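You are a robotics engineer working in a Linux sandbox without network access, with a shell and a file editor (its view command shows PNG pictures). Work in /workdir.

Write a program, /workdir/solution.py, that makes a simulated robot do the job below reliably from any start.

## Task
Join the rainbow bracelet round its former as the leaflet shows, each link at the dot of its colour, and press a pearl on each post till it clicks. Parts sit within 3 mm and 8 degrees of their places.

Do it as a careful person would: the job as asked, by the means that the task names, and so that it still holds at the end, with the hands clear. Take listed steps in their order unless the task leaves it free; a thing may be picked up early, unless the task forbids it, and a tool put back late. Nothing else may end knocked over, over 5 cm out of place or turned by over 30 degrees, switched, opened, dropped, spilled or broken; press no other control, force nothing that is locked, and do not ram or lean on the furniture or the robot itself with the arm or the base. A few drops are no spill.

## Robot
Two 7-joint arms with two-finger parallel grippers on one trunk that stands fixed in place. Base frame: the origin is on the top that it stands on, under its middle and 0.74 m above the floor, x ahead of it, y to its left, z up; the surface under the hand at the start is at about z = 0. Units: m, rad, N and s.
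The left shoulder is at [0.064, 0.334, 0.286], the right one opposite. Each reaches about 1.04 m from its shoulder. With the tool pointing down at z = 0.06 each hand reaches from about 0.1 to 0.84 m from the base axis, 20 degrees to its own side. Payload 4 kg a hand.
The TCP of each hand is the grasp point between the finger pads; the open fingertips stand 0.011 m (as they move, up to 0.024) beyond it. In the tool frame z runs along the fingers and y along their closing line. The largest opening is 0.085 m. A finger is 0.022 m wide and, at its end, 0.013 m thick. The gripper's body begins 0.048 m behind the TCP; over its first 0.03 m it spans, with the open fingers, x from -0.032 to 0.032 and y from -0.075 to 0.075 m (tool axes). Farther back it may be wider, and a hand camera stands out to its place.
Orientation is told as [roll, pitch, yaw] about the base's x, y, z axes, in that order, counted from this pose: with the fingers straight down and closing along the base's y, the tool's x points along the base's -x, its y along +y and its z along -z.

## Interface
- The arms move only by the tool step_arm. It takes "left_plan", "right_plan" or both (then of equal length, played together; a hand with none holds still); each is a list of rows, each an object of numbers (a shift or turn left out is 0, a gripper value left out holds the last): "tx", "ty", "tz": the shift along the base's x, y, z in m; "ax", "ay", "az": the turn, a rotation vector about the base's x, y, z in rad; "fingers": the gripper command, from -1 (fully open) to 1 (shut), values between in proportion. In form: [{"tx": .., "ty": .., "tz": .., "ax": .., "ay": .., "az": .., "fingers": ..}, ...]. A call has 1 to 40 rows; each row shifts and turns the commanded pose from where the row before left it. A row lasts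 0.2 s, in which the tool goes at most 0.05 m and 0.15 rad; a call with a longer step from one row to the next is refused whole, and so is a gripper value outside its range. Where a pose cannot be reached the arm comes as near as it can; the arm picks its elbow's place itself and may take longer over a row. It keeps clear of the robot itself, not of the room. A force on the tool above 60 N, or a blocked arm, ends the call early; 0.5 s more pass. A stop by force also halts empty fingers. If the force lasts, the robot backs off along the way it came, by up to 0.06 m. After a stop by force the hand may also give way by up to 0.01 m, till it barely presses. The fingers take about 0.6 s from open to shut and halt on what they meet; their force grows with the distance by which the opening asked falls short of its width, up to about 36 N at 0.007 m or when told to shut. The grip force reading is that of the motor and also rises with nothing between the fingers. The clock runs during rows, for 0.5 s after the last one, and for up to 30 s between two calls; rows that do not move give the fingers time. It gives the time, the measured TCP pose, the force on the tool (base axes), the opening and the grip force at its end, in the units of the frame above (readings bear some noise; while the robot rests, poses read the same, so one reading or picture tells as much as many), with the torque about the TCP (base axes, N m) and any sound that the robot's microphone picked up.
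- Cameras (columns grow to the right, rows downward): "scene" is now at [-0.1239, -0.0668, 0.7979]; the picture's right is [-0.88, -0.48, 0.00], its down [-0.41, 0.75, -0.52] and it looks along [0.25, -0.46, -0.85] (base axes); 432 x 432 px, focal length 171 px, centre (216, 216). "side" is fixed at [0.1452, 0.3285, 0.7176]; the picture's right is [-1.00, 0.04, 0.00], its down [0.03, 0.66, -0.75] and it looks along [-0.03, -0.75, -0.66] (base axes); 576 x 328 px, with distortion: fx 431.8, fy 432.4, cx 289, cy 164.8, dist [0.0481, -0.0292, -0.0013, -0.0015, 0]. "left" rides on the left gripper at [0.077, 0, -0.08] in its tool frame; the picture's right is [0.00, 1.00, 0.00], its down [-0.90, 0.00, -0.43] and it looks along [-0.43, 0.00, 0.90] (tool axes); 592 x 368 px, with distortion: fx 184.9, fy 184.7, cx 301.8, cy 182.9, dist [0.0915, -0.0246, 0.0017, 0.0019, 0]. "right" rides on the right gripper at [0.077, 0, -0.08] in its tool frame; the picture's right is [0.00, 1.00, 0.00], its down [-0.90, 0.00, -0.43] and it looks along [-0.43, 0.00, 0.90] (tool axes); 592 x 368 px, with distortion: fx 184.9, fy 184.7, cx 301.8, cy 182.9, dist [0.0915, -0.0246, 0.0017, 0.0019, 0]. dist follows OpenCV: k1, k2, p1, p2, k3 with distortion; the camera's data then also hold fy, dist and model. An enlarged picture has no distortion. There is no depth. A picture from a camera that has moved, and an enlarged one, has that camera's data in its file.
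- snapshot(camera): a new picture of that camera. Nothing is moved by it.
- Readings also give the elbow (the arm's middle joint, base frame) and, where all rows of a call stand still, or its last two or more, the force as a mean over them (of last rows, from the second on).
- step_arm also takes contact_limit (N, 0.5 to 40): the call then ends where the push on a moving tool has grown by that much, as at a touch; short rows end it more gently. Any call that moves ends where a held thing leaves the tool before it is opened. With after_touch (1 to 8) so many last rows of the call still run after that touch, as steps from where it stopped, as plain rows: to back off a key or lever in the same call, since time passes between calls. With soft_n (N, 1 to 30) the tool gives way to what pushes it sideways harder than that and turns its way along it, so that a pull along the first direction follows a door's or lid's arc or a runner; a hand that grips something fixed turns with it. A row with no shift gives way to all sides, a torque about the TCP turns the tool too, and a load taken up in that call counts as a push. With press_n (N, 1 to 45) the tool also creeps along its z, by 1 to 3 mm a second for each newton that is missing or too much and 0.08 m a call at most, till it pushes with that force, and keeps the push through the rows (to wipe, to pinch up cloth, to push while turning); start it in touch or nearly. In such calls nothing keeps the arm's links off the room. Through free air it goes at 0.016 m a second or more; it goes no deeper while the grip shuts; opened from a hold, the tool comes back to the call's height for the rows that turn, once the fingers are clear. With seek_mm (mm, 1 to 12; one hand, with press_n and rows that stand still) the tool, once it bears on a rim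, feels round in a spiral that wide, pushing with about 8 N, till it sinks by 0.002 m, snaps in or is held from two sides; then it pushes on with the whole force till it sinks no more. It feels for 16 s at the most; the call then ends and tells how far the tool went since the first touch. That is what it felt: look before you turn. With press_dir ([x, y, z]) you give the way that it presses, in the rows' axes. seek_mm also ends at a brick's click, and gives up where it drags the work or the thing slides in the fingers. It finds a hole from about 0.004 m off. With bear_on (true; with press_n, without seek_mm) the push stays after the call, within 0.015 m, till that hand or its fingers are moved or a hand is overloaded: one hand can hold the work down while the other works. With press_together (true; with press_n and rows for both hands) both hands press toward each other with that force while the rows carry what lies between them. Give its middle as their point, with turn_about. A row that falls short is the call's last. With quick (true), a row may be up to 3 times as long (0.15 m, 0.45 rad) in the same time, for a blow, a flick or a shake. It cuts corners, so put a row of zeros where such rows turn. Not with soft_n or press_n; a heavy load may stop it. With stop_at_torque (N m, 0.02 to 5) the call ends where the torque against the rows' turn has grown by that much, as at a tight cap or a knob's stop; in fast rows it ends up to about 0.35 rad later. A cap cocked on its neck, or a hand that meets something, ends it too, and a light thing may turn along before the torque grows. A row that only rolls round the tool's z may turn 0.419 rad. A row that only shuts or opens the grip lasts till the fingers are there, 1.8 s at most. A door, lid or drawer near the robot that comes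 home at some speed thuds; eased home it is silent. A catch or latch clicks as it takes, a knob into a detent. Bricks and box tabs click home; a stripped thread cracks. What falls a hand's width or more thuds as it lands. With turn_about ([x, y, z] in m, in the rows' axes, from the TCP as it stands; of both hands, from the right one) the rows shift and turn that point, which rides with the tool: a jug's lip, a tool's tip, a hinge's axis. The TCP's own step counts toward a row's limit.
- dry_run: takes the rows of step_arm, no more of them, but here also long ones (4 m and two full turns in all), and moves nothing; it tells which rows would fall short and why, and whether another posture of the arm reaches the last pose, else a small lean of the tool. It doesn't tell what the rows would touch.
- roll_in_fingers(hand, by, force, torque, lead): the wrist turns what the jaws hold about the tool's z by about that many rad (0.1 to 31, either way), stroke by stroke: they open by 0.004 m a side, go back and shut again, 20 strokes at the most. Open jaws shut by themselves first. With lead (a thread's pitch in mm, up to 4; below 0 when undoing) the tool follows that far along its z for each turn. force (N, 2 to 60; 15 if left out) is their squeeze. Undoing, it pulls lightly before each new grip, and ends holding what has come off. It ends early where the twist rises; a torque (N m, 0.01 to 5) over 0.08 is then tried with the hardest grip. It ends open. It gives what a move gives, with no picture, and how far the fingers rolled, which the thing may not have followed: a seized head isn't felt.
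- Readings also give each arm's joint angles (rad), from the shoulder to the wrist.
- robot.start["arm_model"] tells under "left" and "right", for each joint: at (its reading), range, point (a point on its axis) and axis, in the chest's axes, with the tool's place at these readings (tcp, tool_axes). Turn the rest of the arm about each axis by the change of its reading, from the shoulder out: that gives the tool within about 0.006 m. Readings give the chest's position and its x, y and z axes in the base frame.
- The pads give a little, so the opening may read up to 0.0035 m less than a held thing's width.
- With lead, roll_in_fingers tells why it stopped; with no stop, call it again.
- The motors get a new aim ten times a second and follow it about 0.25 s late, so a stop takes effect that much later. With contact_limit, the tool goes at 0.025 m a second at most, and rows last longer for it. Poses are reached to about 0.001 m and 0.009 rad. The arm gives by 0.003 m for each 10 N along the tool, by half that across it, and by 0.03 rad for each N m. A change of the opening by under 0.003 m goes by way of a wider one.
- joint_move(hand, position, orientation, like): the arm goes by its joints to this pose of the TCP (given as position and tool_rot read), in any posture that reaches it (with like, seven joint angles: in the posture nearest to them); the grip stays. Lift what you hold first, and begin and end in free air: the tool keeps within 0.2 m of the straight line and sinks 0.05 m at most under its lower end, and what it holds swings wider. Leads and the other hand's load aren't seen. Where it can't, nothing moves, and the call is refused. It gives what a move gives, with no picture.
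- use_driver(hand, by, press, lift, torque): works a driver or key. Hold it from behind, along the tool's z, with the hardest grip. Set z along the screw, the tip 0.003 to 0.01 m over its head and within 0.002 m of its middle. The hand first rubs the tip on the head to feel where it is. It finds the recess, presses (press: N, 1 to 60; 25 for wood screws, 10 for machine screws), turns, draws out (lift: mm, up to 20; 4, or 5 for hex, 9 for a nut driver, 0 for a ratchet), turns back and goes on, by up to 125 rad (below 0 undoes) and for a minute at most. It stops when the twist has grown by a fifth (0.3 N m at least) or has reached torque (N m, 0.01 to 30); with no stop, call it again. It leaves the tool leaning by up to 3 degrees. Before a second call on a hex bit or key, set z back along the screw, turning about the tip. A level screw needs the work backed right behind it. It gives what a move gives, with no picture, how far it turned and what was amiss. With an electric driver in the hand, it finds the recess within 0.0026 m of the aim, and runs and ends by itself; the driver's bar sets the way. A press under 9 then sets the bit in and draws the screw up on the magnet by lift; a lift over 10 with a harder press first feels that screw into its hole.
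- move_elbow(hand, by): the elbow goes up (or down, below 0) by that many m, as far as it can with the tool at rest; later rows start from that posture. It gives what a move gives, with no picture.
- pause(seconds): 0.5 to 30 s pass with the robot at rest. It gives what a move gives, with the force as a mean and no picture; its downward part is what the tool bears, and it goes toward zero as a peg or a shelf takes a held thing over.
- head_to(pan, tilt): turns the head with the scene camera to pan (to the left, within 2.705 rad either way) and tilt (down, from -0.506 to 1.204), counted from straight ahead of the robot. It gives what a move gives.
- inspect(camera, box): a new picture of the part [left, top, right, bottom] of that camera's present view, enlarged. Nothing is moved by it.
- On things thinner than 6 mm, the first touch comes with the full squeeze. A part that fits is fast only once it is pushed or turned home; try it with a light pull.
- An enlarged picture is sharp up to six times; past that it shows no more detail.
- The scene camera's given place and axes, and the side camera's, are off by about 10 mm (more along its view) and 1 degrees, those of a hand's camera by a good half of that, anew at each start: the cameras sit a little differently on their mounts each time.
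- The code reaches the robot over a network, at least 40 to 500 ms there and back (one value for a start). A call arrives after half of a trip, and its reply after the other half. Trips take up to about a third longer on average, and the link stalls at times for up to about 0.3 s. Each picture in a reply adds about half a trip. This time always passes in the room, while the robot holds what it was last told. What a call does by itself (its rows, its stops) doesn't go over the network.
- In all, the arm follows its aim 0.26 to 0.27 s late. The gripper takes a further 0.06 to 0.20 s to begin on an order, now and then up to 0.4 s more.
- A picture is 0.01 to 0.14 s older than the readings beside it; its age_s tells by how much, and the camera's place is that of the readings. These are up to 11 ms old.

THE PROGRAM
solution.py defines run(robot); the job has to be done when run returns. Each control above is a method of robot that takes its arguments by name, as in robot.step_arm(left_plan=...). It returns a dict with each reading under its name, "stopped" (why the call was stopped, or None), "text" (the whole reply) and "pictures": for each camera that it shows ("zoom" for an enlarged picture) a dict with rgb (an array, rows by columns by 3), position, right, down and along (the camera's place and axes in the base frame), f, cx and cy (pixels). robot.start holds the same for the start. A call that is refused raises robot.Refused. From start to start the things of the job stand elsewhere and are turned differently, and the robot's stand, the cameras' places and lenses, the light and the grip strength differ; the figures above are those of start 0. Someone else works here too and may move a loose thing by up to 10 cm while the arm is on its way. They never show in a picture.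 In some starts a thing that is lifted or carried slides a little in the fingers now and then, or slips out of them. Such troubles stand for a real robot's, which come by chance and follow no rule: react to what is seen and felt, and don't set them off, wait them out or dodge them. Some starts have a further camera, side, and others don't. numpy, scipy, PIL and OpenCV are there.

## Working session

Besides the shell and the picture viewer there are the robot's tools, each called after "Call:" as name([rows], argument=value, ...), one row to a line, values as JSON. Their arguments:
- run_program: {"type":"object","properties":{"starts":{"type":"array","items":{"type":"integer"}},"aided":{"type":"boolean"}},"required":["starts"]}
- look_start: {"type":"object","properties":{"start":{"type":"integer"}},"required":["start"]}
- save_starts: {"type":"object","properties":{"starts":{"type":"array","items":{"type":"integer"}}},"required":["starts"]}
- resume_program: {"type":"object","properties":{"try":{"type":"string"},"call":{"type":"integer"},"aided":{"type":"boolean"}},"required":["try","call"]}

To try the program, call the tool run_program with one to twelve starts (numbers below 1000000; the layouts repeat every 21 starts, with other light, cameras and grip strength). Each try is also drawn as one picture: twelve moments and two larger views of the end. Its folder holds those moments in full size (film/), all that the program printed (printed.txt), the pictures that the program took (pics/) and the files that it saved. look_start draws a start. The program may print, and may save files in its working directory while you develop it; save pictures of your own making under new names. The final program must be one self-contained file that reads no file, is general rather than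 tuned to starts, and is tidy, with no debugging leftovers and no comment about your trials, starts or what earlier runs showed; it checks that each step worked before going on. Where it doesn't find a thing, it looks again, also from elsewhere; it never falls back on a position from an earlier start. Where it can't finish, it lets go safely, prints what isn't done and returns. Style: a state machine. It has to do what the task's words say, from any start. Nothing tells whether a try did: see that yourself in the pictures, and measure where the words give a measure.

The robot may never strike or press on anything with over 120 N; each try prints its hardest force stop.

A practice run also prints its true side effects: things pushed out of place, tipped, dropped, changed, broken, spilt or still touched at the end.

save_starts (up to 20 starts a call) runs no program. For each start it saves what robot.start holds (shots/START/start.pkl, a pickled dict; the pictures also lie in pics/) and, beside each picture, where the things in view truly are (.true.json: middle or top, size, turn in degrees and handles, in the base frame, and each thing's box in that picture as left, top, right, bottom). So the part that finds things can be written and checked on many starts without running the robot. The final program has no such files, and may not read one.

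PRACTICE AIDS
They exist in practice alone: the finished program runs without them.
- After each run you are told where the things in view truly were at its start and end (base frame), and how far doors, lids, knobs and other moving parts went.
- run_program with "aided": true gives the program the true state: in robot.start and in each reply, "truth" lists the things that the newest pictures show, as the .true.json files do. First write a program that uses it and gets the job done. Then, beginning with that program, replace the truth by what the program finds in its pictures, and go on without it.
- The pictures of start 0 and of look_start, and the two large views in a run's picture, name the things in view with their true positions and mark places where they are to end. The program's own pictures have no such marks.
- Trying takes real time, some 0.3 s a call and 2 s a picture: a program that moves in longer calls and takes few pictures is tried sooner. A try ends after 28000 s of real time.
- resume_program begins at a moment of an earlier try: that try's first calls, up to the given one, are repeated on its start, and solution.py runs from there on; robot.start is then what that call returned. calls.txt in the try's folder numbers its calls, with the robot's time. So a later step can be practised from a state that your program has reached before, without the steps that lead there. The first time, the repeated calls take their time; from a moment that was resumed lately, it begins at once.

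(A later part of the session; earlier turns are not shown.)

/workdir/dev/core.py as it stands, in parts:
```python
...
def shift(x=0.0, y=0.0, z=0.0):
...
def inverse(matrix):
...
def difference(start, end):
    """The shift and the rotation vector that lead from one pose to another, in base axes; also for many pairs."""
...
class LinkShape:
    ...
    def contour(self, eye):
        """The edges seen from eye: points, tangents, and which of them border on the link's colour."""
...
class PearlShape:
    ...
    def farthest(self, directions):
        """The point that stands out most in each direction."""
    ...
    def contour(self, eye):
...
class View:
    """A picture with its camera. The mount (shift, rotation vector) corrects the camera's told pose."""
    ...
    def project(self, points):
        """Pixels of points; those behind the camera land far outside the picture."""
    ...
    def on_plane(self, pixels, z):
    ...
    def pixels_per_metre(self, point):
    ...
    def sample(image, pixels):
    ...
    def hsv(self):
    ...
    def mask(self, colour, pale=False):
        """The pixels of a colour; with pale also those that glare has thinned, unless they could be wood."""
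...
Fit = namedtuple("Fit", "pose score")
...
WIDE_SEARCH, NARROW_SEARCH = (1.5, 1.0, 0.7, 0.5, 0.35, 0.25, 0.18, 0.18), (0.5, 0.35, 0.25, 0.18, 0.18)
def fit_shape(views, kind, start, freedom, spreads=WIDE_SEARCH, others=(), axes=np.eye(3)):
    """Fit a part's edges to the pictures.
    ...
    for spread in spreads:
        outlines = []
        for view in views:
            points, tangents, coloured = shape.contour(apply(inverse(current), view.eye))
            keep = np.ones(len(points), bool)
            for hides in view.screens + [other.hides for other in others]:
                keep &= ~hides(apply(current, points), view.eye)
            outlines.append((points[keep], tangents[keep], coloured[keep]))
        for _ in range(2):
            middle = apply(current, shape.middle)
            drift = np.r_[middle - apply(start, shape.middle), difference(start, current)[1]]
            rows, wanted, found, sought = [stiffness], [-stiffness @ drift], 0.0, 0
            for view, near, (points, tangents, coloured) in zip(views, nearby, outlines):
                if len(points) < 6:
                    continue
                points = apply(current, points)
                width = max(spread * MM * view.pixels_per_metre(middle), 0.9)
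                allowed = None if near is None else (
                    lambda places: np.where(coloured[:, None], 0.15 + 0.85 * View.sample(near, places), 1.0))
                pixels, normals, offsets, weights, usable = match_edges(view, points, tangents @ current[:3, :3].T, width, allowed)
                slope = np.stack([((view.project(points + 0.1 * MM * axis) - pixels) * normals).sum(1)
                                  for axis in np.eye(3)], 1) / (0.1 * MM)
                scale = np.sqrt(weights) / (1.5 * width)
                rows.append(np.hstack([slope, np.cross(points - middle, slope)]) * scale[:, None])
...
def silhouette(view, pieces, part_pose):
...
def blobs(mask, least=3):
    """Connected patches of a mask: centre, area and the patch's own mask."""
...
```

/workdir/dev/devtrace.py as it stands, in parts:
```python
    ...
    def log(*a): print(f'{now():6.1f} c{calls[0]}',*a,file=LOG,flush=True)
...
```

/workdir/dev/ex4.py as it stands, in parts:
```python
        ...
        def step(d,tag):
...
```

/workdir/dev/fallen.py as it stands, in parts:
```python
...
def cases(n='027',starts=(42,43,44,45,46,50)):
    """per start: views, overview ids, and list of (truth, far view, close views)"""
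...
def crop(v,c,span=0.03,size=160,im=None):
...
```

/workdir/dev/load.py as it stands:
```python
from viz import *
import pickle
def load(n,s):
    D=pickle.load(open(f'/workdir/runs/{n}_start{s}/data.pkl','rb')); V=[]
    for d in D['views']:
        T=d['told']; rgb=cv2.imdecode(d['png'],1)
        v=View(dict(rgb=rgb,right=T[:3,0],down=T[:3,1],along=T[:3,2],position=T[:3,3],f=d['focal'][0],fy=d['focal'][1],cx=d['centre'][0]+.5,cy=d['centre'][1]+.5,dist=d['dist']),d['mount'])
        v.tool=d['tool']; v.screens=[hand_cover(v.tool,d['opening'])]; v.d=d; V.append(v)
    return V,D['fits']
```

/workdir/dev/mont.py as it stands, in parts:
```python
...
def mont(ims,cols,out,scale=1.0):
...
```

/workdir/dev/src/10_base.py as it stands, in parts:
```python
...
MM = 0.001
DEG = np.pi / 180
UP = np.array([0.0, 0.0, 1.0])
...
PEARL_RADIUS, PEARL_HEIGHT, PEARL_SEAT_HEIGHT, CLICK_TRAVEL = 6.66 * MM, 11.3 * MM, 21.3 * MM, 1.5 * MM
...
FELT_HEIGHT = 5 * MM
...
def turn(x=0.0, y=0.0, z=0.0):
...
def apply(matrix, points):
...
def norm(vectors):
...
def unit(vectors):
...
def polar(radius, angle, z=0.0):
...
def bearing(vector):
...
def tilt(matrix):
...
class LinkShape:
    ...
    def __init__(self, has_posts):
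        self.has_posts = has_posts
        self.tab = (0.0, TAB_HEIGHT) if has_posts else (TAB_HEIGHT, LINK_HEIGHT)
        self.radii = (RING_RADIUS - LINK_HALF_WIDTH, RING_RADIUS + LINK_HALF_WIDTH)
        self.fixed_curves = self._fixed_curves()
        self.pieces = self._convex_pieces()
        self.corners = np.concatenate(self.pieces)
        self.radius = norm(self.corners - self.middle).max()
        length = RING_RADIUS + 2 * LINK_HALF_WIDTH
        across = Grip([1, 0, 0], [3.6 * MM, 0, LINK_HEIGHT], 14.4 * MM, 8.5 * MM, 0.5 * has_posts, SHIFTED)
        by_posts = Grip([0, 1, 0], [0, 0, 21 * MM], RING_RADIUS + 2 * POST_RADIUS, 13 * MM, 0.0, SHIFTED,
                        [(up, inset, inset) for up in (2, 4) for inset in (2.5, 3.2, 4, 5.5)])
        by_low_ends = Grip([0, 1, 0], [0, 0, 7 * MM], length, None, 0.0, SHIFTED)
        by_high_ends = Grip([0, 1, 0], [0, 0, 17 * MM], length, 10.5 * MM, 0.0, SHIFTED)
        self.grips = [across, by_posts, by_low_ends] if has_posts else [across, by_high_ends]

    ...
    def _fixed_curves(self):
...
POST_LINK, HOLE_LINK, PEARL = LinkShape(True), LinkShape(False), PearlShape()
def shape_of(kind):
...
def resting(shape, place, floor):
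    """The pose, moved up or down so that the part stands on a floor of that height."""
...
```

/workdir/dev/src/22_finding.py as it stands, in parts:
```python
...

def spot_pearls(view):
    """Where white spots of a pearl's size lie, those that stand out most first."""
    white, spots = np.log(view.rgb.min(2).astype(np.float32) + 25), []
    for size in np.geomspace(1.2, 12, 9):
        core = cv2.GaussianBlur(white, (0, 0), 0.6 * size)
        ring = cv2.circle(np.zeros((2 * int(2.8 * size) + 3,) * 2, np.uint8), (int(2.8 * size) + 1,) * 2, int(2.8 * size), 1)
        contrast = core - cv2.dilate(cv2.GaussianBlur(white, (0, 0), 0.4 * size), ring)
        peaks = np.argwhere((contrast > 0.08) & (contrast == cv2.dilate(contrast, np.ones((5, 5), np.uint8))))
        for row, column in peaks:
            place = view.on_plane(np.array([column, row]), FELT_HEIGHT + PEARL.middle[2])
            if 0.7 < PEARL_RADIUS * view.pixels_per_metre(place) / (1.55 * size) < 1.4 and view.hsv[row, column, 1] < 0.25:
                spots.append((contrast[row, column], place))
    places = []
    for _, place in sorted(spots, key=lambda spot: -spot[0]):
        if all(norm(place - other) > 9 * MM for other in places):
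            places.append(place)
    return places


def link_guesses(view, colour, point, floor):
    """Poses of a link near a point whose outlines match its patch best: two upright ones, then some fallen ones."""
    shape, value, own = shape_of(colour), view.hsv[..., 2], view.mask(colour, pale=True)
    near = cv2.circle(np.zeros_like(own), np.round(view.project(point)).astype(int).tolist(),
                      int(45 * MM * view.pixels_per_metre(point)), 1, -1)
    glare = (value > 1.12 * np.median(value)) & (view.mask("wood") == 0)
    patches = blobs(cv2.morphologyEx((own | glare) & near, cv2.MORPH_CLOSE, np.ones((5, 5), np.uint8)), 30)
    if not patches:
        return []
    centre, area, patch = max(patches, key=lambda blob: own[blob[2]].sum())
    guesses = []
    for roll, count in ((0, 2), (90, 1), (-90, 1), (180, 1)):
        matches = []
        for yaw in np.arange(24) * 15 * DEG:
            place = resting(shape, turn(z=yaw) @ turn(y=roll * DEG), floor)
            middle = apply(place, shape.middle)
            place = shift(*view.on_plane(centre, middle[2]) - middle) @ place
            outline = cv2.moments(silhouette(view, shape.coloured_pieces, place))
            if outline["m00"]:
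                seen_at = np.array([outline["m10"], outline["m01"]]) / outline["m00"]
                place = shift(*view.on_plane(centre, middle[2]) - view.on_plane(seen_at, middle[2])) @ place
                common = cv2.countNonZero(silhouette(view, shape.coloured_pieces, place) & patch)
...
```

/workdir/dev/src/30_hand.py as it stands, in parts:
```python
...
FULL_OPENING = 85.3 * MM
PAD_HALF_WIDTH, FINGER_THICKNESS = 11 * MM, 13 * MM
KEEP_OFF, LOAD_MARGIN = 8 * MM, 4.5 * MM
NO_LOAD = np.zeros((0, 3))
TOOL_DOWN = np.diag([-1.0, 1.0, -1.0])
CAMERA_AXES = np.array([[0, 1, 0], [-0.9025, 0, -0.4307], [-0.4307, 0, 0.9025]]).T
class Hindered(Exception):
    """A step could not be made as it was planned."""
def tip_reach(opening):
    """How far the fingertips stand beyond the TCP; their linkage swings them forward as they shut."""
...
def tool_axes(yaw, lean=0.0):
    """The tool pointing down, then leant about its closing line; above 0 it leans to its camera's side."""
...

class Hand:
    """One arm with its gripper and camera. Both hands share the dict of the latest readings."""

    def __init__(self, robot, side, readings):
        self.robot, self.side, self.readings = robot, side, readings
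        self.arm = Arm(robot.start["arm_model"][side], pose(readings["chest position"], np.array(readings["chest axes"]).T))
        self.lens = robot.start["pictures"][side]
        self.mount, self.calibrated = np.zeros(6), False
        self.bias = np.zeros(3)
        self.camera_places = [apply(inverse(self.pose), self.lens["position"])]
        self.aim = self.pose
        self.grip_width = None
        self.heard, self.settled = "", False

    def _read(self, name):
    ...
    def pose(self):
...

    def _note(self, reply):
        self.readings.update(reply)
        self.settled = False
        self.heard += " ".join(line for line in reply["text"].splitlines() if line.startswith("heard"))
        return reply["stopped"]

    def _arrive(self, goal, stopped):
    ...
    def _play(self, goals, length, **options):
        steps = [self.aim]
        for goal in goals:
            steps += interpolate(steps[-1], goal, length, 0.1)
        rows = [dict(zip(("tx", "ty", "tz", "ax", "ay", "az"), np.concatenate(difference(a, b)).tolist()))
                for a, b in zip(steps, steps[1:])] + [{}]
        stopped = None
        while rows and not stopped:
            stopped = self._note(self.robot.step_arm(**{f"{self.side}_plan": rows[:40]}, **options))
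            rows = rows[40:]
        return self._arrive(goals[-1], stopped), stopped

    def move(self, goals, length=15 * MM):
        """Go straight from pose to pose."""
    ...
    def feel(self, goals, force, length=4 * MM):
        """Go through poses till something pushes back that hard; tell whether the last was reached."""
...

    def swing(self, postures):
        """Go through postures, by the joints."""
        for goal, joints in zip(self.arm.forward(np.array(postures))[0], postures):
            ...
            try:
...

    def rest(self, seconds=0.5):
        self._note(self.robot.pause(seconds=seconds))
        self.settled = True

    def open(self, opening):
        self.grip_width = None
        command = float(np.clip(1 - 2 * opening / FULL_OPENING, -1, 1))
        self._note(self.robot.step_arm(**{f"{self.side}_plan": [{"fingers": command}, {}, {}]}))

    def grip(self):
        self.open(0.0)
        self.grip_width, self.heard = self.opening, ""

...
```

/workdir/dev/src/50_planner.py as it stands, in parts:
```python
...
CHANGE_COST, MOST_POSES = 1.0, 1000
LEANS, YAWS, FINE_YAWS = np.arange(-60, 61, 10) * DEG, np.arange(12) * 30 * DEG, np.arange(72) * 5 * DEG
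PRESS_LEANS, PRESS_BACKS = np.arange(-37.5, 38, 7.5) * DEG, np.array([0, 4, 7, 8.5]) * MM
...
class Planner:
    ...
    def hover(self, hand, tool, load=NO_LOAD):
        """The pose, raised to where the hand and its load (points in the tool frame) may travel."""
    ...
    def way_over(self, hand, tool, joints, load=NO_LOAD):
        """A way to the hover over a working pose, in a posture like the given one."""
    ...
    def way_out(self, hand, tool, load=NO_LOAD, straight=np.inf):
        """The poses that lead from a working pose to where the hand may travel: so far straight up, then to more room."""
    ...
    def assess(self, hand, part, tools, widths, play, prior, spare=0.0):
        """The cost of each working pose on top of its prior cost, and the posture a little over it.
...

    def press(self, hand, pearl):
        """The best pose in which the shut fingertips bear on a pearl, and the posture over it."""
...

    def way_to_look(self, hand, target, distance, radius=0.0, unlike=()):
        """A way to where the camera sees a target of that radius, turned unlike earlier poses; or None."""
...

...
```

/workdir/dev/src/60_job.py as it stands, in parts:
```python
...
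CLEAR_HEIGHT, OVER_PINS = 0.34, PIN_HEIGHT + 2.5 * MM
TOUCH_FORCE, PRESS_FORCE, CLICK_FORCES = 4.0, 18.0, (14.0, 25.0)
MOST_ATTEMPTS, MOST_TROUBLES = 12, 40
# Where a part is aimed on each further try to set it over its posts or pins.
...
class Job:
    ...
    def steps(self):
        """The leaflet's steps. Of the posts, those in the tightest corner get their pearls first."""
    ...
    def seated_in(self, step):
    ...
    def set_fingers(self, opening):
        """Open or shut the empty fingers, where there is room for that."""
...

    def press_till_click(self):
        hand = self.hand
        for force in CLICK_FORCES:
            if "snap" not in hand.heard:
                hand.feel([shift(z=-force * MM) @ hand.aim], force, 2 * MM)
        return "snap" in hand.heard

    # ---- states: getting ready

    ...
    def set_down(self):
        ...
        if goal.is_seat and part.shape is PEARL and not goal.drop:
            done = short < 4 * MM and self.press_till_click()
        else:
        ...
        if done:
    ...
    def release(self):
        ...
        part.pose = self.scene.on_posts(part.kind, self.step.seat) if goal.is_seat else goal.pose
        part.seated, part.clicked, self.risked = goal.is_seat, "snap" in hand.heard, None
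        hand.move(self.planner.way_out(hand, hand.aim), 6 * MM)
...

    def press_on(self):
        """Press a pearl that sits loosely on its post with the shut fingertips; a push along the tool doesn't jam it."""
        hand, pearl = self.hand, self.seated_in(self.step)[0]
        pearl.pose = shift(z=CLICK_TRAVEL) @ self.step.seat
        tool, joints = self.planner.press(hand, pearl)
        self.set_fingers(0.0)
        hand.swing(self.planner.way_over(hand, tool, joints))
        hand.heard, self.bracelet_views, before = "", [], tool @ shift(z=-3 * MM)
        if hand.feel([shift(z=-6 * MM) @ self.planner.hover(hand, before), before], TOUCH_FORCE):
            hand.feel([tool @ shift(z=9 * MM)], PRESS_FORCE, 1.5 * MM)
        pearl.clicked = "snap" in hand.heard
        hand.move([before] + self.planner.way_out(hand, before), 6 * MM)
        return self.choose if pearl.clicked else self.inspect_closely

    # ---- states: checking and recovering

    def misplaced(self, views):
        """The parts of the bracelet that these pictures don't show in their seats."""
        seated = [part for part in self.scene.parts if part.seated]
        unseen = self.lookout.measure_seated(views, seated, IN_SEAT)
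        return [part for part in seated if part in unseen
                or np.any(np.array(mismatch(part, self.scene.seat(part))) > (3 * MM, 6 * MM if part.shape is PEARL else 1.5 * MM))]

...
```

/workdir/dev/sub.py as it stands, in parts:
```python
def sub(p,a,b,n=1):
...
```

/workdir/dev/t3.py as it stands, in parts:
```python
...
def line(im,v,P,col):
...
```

View /workdir/my/a.png

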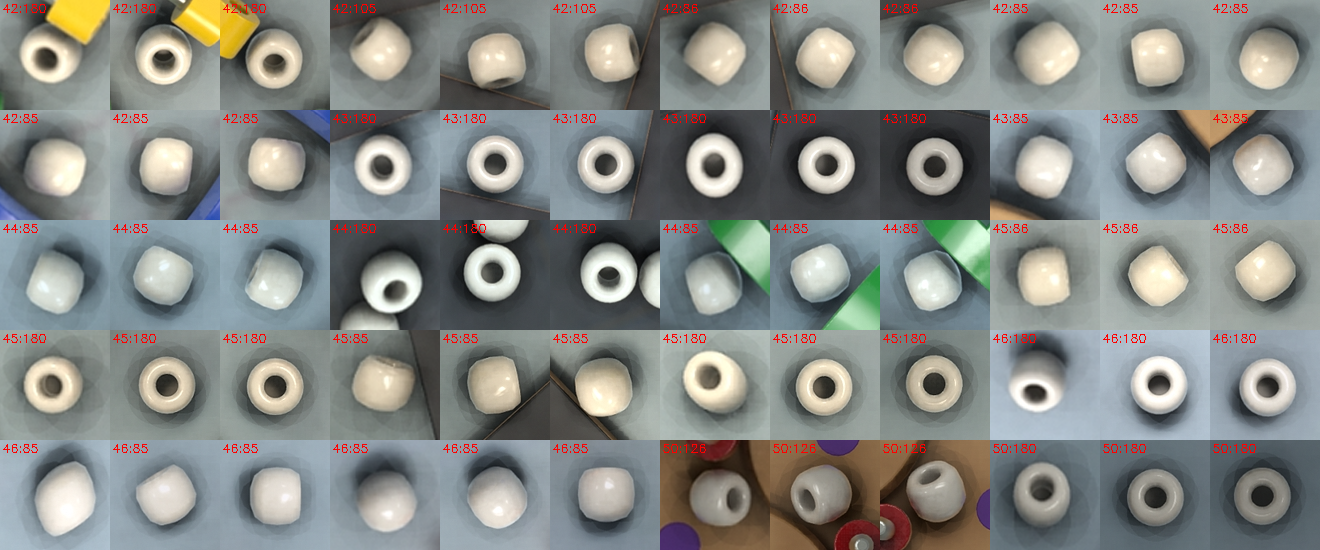

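```bash
cd /workdir/dev && cp -r src hist/src_029 && cat > e1.py <<'EOF'
from sub import sub
# ---- D: stepwise press
sub('30_hand.py','''KEEP_OFF, LOAD_MARGIN = 8 * MM, 4.5 * MM
''','''KEEP_OFF, LOAD_MARGIN = 8 * MM, 4.5 * MM
TOUCH_FORCE, FIRM_PUSH, HARD_PUSH = 4.0, 14.0, 25.0
''')
sub('30_hand.py','''    def _note(self, reply):
        self.readings.update(reply)
        self.settled = False
        self.heard += " ".join(line for line in reply["text"].splitlines() if line.startswith("heard"))
        return reply["stopped"]
''','''    def _note(self, reply, settled=False):
        self.readings.update(reply)
        self.settled = settled
        self.clicked |= any(line.startswith("heard") and "snap" in line for line in reply["text"].splitlines())
        return reply["stopped"]

    def _step(self, rows, **options):
        return self._note(self.robot.step_arm(**{f"{self.side}_plan": rows}, **options))
''')
sub('30_hand.py','''        self.heard, self.settled = "", False''','''        self.clicked = self.settled = False''')
sub('30_hand.py','''        rows = [dict(zip(("tx", "ty", "tz", "ax", "ay", "az"), np.concatenate(difference(a, b)).tolist()))
                for a, b in zip(steps, steps[1:])] + [{}]
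        stopped = None
        while rows and not stopped:
            stopped = self._note(self.robot.step_arm(**{f"{self.side}_plan": rows[:40]}, **options))
            rows = rows[40:]
''','''        rows, stopped = [row_between(a, b) for a, b in zip(steps, steps[1:])] + [{}], None
        while rows and not stopped:
            stopped, rows = self._step(rows[:40], **options), rows[40:]
''')
sub('30_hand.py','''class Hand:
''','''def row_between(start, end):
    return dict(zip(("tx", "ty", "tz", "ax", "ay", "az"), np.concatenate(difference(start, end)).tolist()))


class Hand:
''')
sub('30_hand.py','''    def swing(self, postures):''','''    def push_home(self):
        """Push the held pearl down, harder if need be; tell whether it has clicked."""
        for force in (FIRM_PUSH, HARD_PUSH):
            if not self.clicked:
                self.feel([shift(z=-force * MM) @ self.aim], force, 2 * MM)
        return self.clicked

    def bear_down(self):
        """Push down step by step on what is touched, till it has clicked and the push is firm, or the push is hard.

        Under the load the arm also yields to the side; each step makes up for that.
        """
        self.rest()
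        start, idle = self.pose[:3, 3], self._read("ft_force")[2]
        for _ in range(16):
            before, self.aim = self.aim, shift(*0.8 * (start - self.pose[:3, 3])[:2], -1.8 * MM) @ self.aim
            if self._step([row_between(before, self.aim), {}, {}, {}]):
                self.aim = self.pose
                return
            push, sunk = self._read("ft_force")[2] - idle, start[2] - self.pose[2, 3]
            if push > (FIRM_PUSH if self.clicked else HARD_PUSH) or sunk > 5 * MM:
                return

    def swing(self, postures):''')
sub('30_hand.py','''        self._note(self.robot.pause(seconds=seconds))
        self.settled = True
''','''        self._note(self.robot.pause(seconds=seconds), settled=True)
''')
sub('30_hand.py','''        command = float(np.clip(1 - 2 * opening / FULL_OPENING, -1, 1))
        self._note(self.robot.step_arm(**{f"{self.side}_plan": [{"fingers": command}, {}, {}]}))
''','''        self._step([{"fingers": float(np.clip(1 - 2 * opening / FULL_OPENING, -1, 1))}, {}, {}])
''')
sub('30_hand.py','''self.grip_width, self.heard = self.opening, ""''','''self.grip_width, self.clicked = self.opening, False''')
sub('30_hand.py','''        self.readings.update(reply)
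        view = View(''','''        self._note(reply, settled=True)
        view = View(''')
sub('60_job.py','''TOUCH_FORCE, PRESS_FORCE, CLICK_FORCES = 4.0, 18.0, (14.0, 25.0)
''','')
sub('60_job.py','''    def press_till_click(self):
        hand = self.hand
        for force in CLICK_FORCES:
            if "snap" not in hand.heard:
                hand.feel([shift(z=-force * MM) @ hand.aim], force, 2 * MM)
        return "snap" in hand.heard

''','')
sub('60_job.py','self.press_till_click()','hand.push_home()')
sub('60_job.py','''goal.is_seat, "snap" in hand.heard, None''','''goal.is_seat, hand.clicked, None''')
s=open('src/60_job.py').read(); a=s.index('    def press_on(self):'); b=s.index('    # ---- states: checking')
s=s[:a]+'''    def press_on(self):
        """Press a pearl that sits loosely on its post with the shut fingertips."""
        pearl = self.seated_in(self.step)[0]
        pearl.pose = shift(z=CLICK_TRAVEL) @ self.step.seat
        hand, tool, joints = self.planner.press(self.hands, pearl)
        if hand is not self.hand:
            return self.change_hands
        self.set_fingers(0.0)
        self.risked = tool
        hand.swing(self.planner.way_over(hand, tool, joints))
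        hand.clicked, self.bracelet_views, before = False, [], shift(z=3 * MM) @ tool
        if not hand.feel([shift(z=-6 * MM) @ self.planner.hover(hand, before), before], TOUCH_FORCE):
            raise Hindered("the fingertips met something over the pearl")
        hand.feel([shift(z=-4 * MM) @ tool], TOUCH_FORCE, 1.5 * MM)
        hand.bear_down()
        hand.move([before] + self.planner.way_out(hand, before), 6 * MM)
        pearl.clicked, self.risked = hand.clicked, None
        if not pearl.clicked:
            self.planner.shunned.append(tool)
        return self.inspect_closely

'''+s[b:]
open('src/60_job.py','w').write(s)
s=open('src/50_planner.py').read(); a=s.index('    def press(self, hand, pearl):'); b=s.index('    def way_to_look')
s=s[:a]+'''    def press(self, hands, pearl):
        """The best way for shut fingertips to bear on a pearl: the hand, its pose, and the posture over that."""
        tools, prior, options = [], [], []
        for yaw, lean, back in itertools.product(FINE_YAWS, PRESS_LEANS, PRESS_BACKS):
            axes = tool_axes(yaw, lean)
            touch = pearl.pose[:3, 3] + PEARL.farthest(-axes[None, :, 2])[0]
            tools.append(pose(touch - axes @ [-np.sign(lean) * back, 0, tip_reach(0.0)], axes))
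            prior.append(2 * abs(lean) + 100 * back)
        for hand in hands:
            costs, joints = self.assess(hand, pearl, np.array(tools), np.zeros(len(tools)), 0.0, np.array(prior))
            costs += 0.2 * np.abs(joints - hand.joints).max(1) + 3 * CHANGE_COST * (hand is not hands[0])
            options.append((costs.min(), hand, tools[costs.argmin()], joints[costs.argmin()]))
        cost, *best = min(options, key=lambda option: option[0])
        if np.isinf(cost):
            raise Hindered("the fingertips can't get at the pearl")
        return best

'''+s[b:]
open('src/50_planner.py','w').write(s)
EOF
python3 e1.py && cat sub.py && grep -n "heard" src/*.py; grep -h "heard" /workdir/runs/0*/log.txt | sed 's/.*heard/heard/' | sort | uniq -c
```

```text
def sub(p,a,b,n=1):
    p='/workdir/dev/src/'+p if not p.endswith('devtrace.py') else '/workdir/dev/'+p
    s=open(p).read(); assert s.count(a)>=1,(p,a); open(p,'w').write(s.replace(a,b) if n==0 else s.replace(a,b,n))
src/30_hand.py:121:        self.clicked |= any(line.startswith("heard") and "snap" in line for line in reply["text"].splitlines())
    135 heard: snap
      1 heard: thud
```

```bash
cd /workdir/dev && cat > e2.py <<'EOF'
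from sub import sub
sub('60_job.py','''        hand.feel([shift(z=-4 * MM) @ tool], TOUCH_FORCE, 1.5 * MM)
        hand.bear_down()
        hand.move([before] + self.planner.way_out(hand, before), 6 * MM)
''','''        for _ in range(2):
            hand.feel([shift(z=-4 * MM) @ tool], TOUCH_FORCE, 1.5 * MM)
            home = hand.bear_down()
            hand.move([before], 4 * MM)
            if home:
                break
        hand.move(self.planner.way_out(hand, before), 6 * MM)
''')
s=open('src/30_hand.py').read(); a=s.index('    def bear_down(self):'); b=s.index('    def swing')
s=s[:a]+'''    def bear_down(self):
        """Push down step by step on the pearl that is touched, harder if need be; tell whether it has clicked.

        Under the load the arm also yields to the side; each step makes up for that.
        """
        self.rest()
        start, idle = self.pose[:3, 3], self._read("ft_force")[2]
        for _ in range(16):
            before, self.aim = self.aim, shift(*0.8 * (start - self.pose[:3, 3])[:2], -1.8 * MM) @ self.aim
            if self._step([row_between(before, self.aim), {}, {}, {}]):
                self.aim = self.pose
                break
            push, sunk = self._read("ft_force")[2] - idle, start[2] - self.pose[2, 3]
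            if push > (FIRM_PUSH if self.clicked else HARD_PUSH) or sunk > 5 * MM:
                break
        return self.clicked

'''+s[b:]
open('src/30_hand.py','w').write(s)

# ---- E: vision for fallen parts
s=open('src/22_finding.py').read(); a=s.index('def spot_pearls(view):')
s=s[:a]+'''def spot_pearls(view):
    """Where white spots of a pearl's size lie, with or without a dark hole, those that stand out most first."""
    white, spots = np.log(view.rgb.min(2).astype(np.float32) + 25), []
    for size in np.geomspace(1.2, 24, 12):
        plug = cv2.getStructuringElement(cv2.MORPH_ELLIPSE, (2 * int(0.75 * size + 0.8) + 1,) * 2)
        core = cv2.GaussianBlur(cv2.morphologyEx(white, cv2.MORPH_CLOSE, plug), (0, 0), 0.6 * size)
        hills = core - cv2.GaussianBlur(core, (0, 0), 1.5 * size)
        peaks = np.argwhere((hills > 0.03) & (hills == cv2.dilate(hills, np.ones((5, 5), np.uint8))))[:, ::-1]
        places = view.on_plane(peaks, FELT_HEIGHT + PEARL.middle[2]) if len(peaks) else ()
        around = cv2.GaussianBlur(white, (0, 0), 0.4 * size)
        for (x, y), place in zip(peaks, places):
            if 0.7 < PEARL_RADIUS * view.pixels_per_metre(place) / (1.55 * size) < 1.4 and view.hsv[y, x, 1] < 0.35:
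                ring = np.sort(View.sample(around, (x, y) + polar(2.8 * size, np.arange(16) * 22.5 * DEG)[:, :2]))
                spots.append((core[y, x] - 0.4 * ring[-1] - 0.6 * ring[-5], place))
    places = []
    for contrast, place in sorted(spots, key=lambda spot: -spot[0]):
        if contrast > 0.08 and all(norm(place - other) > 9 * MM for other in places):
            places.append(place)
    return places


def hole_evidence(views, place):
    """Above 0 if the pictures show a pearl's dark hole where that pose has it, below 0 if they show none there."""
    evidence = 0.0
    for view in views:
        facing = np.clip(-3 * unit(view.eye - place[:3, 3]) @ place[:3, 2] - 0.6, 0, 1)
        hole, rim = (View.sample(view.hsv[..., 2], view.project(apply(place, polar(radius, np.arange(12) * 30 * DEG))))
                     for radius in (1.2 * MM, 4 * MM))
        evidence += facing * np.clip(0.85 - hole.mean() / (np.median(rim) + 0.01), -0.15, 0.15)
    return evidence


def pearl_at(middle, yaw=0.0, slant=0.0):
    return shift(*middle) @ turn(z=yaw) @ turn(y=slant) @ shift(*-PEARL.middle)


def fit_pearl(views, middle, height_play, others=()):
    """The best fit of a pearl near that middle: on its foot, upside down, or on its side."""
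    fits = [fit_shape(views, "pearl", pearl_at(middle, 0.0, slant), (3, 3, height_play, 0.4, 0.4, 0.1), (2.5,) + WIDE_SEARCH, others)
            for slant in (0.0, np.pi)]
    middle = apply(fits[0].pose, PEARL.middle) + (PEARL_RADIUS - PEARL.middle[2]) * UP
    fits += [fit_shape(views, "pearl", pearl_at(middle, yaw, 85 * DEG), (2, 2, height_play, 12, 12, 20), WIDE_SEARCH[2:], others)
             for yaw in np.arange(8) * 45 * DEG]
    place, score = max(fits, key=lambda fit: fit.score + hole_evidence(views, fit.pose) + 0.02 * (fit is fits[0]))
    return Fit(pearl_at(apply(place, PEARL.middle), bearing(place[:3, 2]), tilt(place)), score)


def link_guesses(view, colour, point, floor):
    """Poses of a link near a point whose outlines match its patch best: two upright ones, then some fallen ones."""
    shape, value, own = shape_of(colour), view.hsv[..., 2], view.mask(colour, pale=True)
    near = cv2.circle(np.zeros_like(own), np.round(view.project(point)).astype(int).tolist(),
                      int(45 * MM * view.pixels_per_metre(point)), 1, -1)
    glare = (value > 1.12 * np.median(value)) & (view.mask("wood") == 0)
    patches = blobs(cv2.morphologyEx((own | glare) & near, cv2.MORPH_CLOSE, np.ones((5, 5), np.uint8)), 30)
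    if not patches:
        return []
    centre, area, patch = max(patches, key=lambda blob: own[blob[2]].sum())
    guesses = []
    for roll in shape.resting_rolls:
        matches = []
        for yaw in np.arange(24) * 15 * DEG:
            place = resting(shape, turn(z=yaw) @ turn(y=roll), floor)
            middle = apply(place, shape.middle)
            place = shift(*view.on_plane(centre, middle[2]) - middle) @ place
            outline = cv2.moments(silhouette(view, shape.coloured_pieces, place))
            if outline["m00"]:
                seen_at = np.array([outline["m10"], outline["m01"]]) / outline["m00"]
                place = shift(*view.on_plane(centre, middle[2]) - view.on_plane(seen_at, middle[2])) @ place
                common = cv2.countNonZero(silhouette(view, shape.coloured_pieces, place) & patch)
                matches.append((common / (area + outline["m00"] - common), place))
        guesses += [place for _, place in sorted(matches, key=lambda match: -match[0])[:2]]
    return guesses
'''
open('src/22_finding.py','w').write(s)
sub('10_base.py','''        self.fixed_curves = self._fixed_curves()
''','''        self.resting_rolls = np.array([0, -90, 102, 145] if has_posts else [0, -90, 73, 180]) * DEG
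        self.fixed_curves = self._fixed_curves()
''')
EOF
python3 e2.py && python3 build.py && python3 t22.py && cat > t29.py <<'EOF'
from fallen import *
import time
ims=[]
for s,former,lf,over,C in cases():
    for t,far,close in C:
        if 'pearl' not in t['name']: continue
        c=np.array(t['centre'])+[.001,-.001,0]; t0=time.time()
        f1=fit_pearl([far],c,.3); line=f"{s} true {t['tilt']:3} z {c[2]} far {f1.score:.2f} tilt {tilt(f1.pose)/DEG:4.0f} az {bearing(f1.pose[:3,2])/DEG:4.0f} up {fit_shape([far],'pearl',pearl_at(c),(3,3,.3,.4,.4,.1)).score:.2f} {time.time()-t0:.1f}s"
        if close:
            f=fit_pearl(close,c,2); line+=f" | close {f.score:.2f} tilt {tilt(f.pose)/DEG:4.0f} az {bearing(f.pose[:3,2])/DEG:4.0f} z {apply(f.pose,PEARL.middle)[2]*1e3:.1f} ev {hole_evidence(close,f.pose):.2f}"
            for v in close[:2]:
                im=v.rgb.copy(); a,b=v.project(apply(f.pose,[PEARL.middle,[0,0,-.003]])).round().astype(int); cv2.line(im,a.tolist(),b.tolist(),(255,0,0),1); ims.append(crop(v,t['centre'],.026,120,im))
        print(line)
mont(ims,10,'/workdir/my/b.png',1)
EOF
python3 t29.py
```

```text
42 [180, 105, 86, 0, 85, 85]
   n 50 [22, 3, 13, 1, 10, 17]
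   n 33 [3, 1, 21, 0, 14, '-']
   n 36 [17, 3, 14, 1, 11, 4]
43 [0, 180, 0, 180, 85, 0]
   n 55 [6, 16, 10, 0, 7, 2]
   n 26 [2, 9, 4, 0, 7, 1]
   n 57 [6, 4, 2, 0, 1, 3]
44 [85, 0, 180, 85, 0, 0]
   n 56 [6, 4, 2, 1, 3, 0]
   n 58 [7, 6, 5, 2, 8, 0]
   n 29 [7, 2, 1, 4, 8, 0]
45 [86, 0, 0, 180, 85, 180]
   n 72 [11, 5, 9, 21, 10, 26]
   n 37 [4, 2, 3, 18, 14, 24]
   n 72 [17, 6, 4, 21, 19, 28]
46 [180, 0, 85, 85, 0, 0]
   n 64 [13, 4, 7, 8, 5, 3]
   n 69 [49, 6, 9, 4, 7, 2]
   n 42 ['-', 1, '-', 6, 4, 2]
50 [0, 126, 0, 0, 180, 0]
   n 62 [6, 1, 4, 3, 16, 0]
   n 54 [2, 1, 4, 3, 8, 0]
   n 77 [3, 2, 7, 4, 18, 0]
42 true 180 z 0.006 far 0.87 tilt   82 az  169 up 0.75 0.5s | close 0.96 tilt  180 az   25 z 6.2 ev 0.45
42 true 105 z 0.007 far 0.95 tilt   74 az -101 up 0.90 0.4s | close 0.80 tilt   75 az -105 z 8.1 ev 0.00
42 true  86 z 0.006 far 0.94 tilt   85 az   -3 up 0.81 0.4s | close 0.82 tilt   83 az   -2 z 6.4 ev 0.00
42 true   0 z 0.006 far 0.97 tilt    0 az   21 up 0.97 0.4s
42 true  85 z 0.006 far 0.95 tilt   86 az  156 up 0.83 0.4s | close 0.84 tilt   82 az  158 z 7.3 ev 0.00
42 true  85 z 0.006 far 0.96 tilt   86 az   25 up 0.83 0.6s | close 0.84 tilt   82 az   22 z 6.5 ev 0.00
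43 true   0 z 0.006 far 0.82 tilt    0 az  -51 up 0.82 0.5s
43 true 180 z 0.006 far 0.96 tilt  180 az  154 up 0.96 0.5s | close 0.92 tilt  180 az -138 z 6.5 ev 0.45
43 true   0 z 0.006 far 0.92 tilt    0 az   86 up 0.92 0.5s
43 true 180 z 0.011 far 1.00 tilt  180 az  128 up 1.00 0.5s | close 0.96 tilt  180 az   60 z 12.5 ev 0.45
43 true  85 z 0.006 far 0.96 tilt   85 az   99 up 0.84 0.4s | close 0.88 tilt   82 az   98 z 6.3 ev 0.00
43 true   0 z 0.006 far 0.92 tilt    0 az   74 up 0.92 0.5s
44 true  85 z 0.006 far 0.86 tilt   85 az    4 up 0.70 0.5s | close 0.83 tilt   86 az    3 z 7.0 ev 0.00
44 true   0 z 0.006 far 0.93 tilt    0 az  153 up 0.93 0.5s
44 true 180 z 0.011 far 0.98 tilt  180 az  -21 up 0.99 0.5s | close 0.94 tilt  180 az   63 z 11.1 ev 0.45
44 true  85 z 0.006 far 0.92 tilt   82 az   55 up 0.82 0.5s | close 0.92 tilt   83 az   53 z 6.8 ev 0.00
44 true   0 z 0.006 far 0.79 tilt   78 az   66 up 0.76 0.5s
44 true   0 z 0.011 far 0.71 tilt   89 az  -40 up 0.74 0.5s
45 true  86 z 0.006 far 0.94 tilt   84 az   38 up 0.73 0.5s | close 0.83 tilt   83 az   37 z 6.5 ev 0.00
45 true   0 z 0.006 far 0.94 tilt    0 az  -90 up 0.94 0.5s
45 true   0 z 0.006 far 0.86 tilt   82 az   83 up 0.80 0.4s
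45 true 180 z 0.006 far 0.94 tilt  180 az   59 up 0.95 0.5s | close 0.98 tilt  180 az  -26 z 6.1 ev 0.45
45 true  85 z 0.006 far 0.95 tilt   85 az  101 up 0.77 0.5s | close 0.72 tilt   68 az    9 z 7.3 ev 0.00
45 true 180 z 0.006 far 0.92 tilt  180 az   -2 up 0.93 0.5s | close 0.94 tilt  180 az -121 z 6.5 ev 0.45
46 true 180 z 0.006 far 0.72 tilt  180 az  166 up 0.71 0.7s | close 0.93 tilt  180 az  -92 z 6.7 ev 0.45
46 true   0 z 0.006 far 0.95 tilt    0 az   40 up 0.95 0.5s
46 true  85 z 0.006 far 0.96 tilt   83 az   61 up 0.71 0.5s | close 0.83 tilt   82 az   61 z 6.7 ev 0.00
46 true  85 z 0.006 far 0.82 tilt    0 az    1 up 0.82 0.5s | close 0.84 tilt   83 az   61 z 6.3 ev 0.00
46 true   0 z 0.006 far 0.88 tilt    0 az   59 up 0.88 0.5s
46 true   0 z 0.006 far 0.83 tilt    0 az   57 up 0.83 0.5s
50 true   0 z 0.006 far 0.98 tilt    0 az   22 up 0.98 0.5s
50 true 126 z 0.019 far 0.97 tilt   61 az   21 up 0.83 0.5s | close 0.97 tilt   50 az   25 z 19.6 ev 0.00
50 true   0 z 0.006 far 0.90 tilt    0 az  -49 up 0.90 0.5s
50 true   0 z 0.006 far 0.89 tilt    0 az  -42 up 0.89 0.5s
50 true 180 z 0.006 far 0.91 tilt  180 az  123 up 0.92 0.5s | close 0.95 tilt  180 az -151 z 5.3 ev 0.45
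50 true   0 z 0.011 far 0.97 tilt    0 az  -56 up 0.97 0.5s
```

```bash
cd /workdir/dev && cat > t30.py <<'EOF'
from fallen import *
ims=[]
for s,former,lf,over,C in cases():
    for t,far,close in C:
        if 'pearl' not in t['name'] or not 20<t['tilt']<170 or not close: continue
        c=np.array(t['centre'])+[.001,-.001,0]
        f=fit_pearl(close,c,2)
        for v in close[:2]:
            k=240/(.02*v.pixels_per_metre(c)); im=crop(v,apply(f.pose,PEARL.middle),.02,240); u0=v.project(apply(f.pose,PEARL.middle))
            P=apply(f.pose,PEARL.contour(apply(inverse(f.pose),v.eye))[0])
            for u in (v.project(P)-u0)*k+120: cv2.circle(im,(int(u[0]*16),int(u[1]*16)),14,(255,0,0),-1,cv2.LINE_AA,4)
            a,b=((v.project(apply(f.pose,[PEARL.middle,[0,0,-.001]]))-u0)*k+120).round().astype(int); cv2.line(im,a.tolist(),b.tolist(),(0,255,0),1)
            cv2.putText(im,f"{s}:{t['tilt']}",(2,12),0,.4,(255,0,0)); ims.append(im)
mont(ims,6,'/workdir/my/a.png',1)
EOF
python3 t30.py
```

```text
(no output)
```

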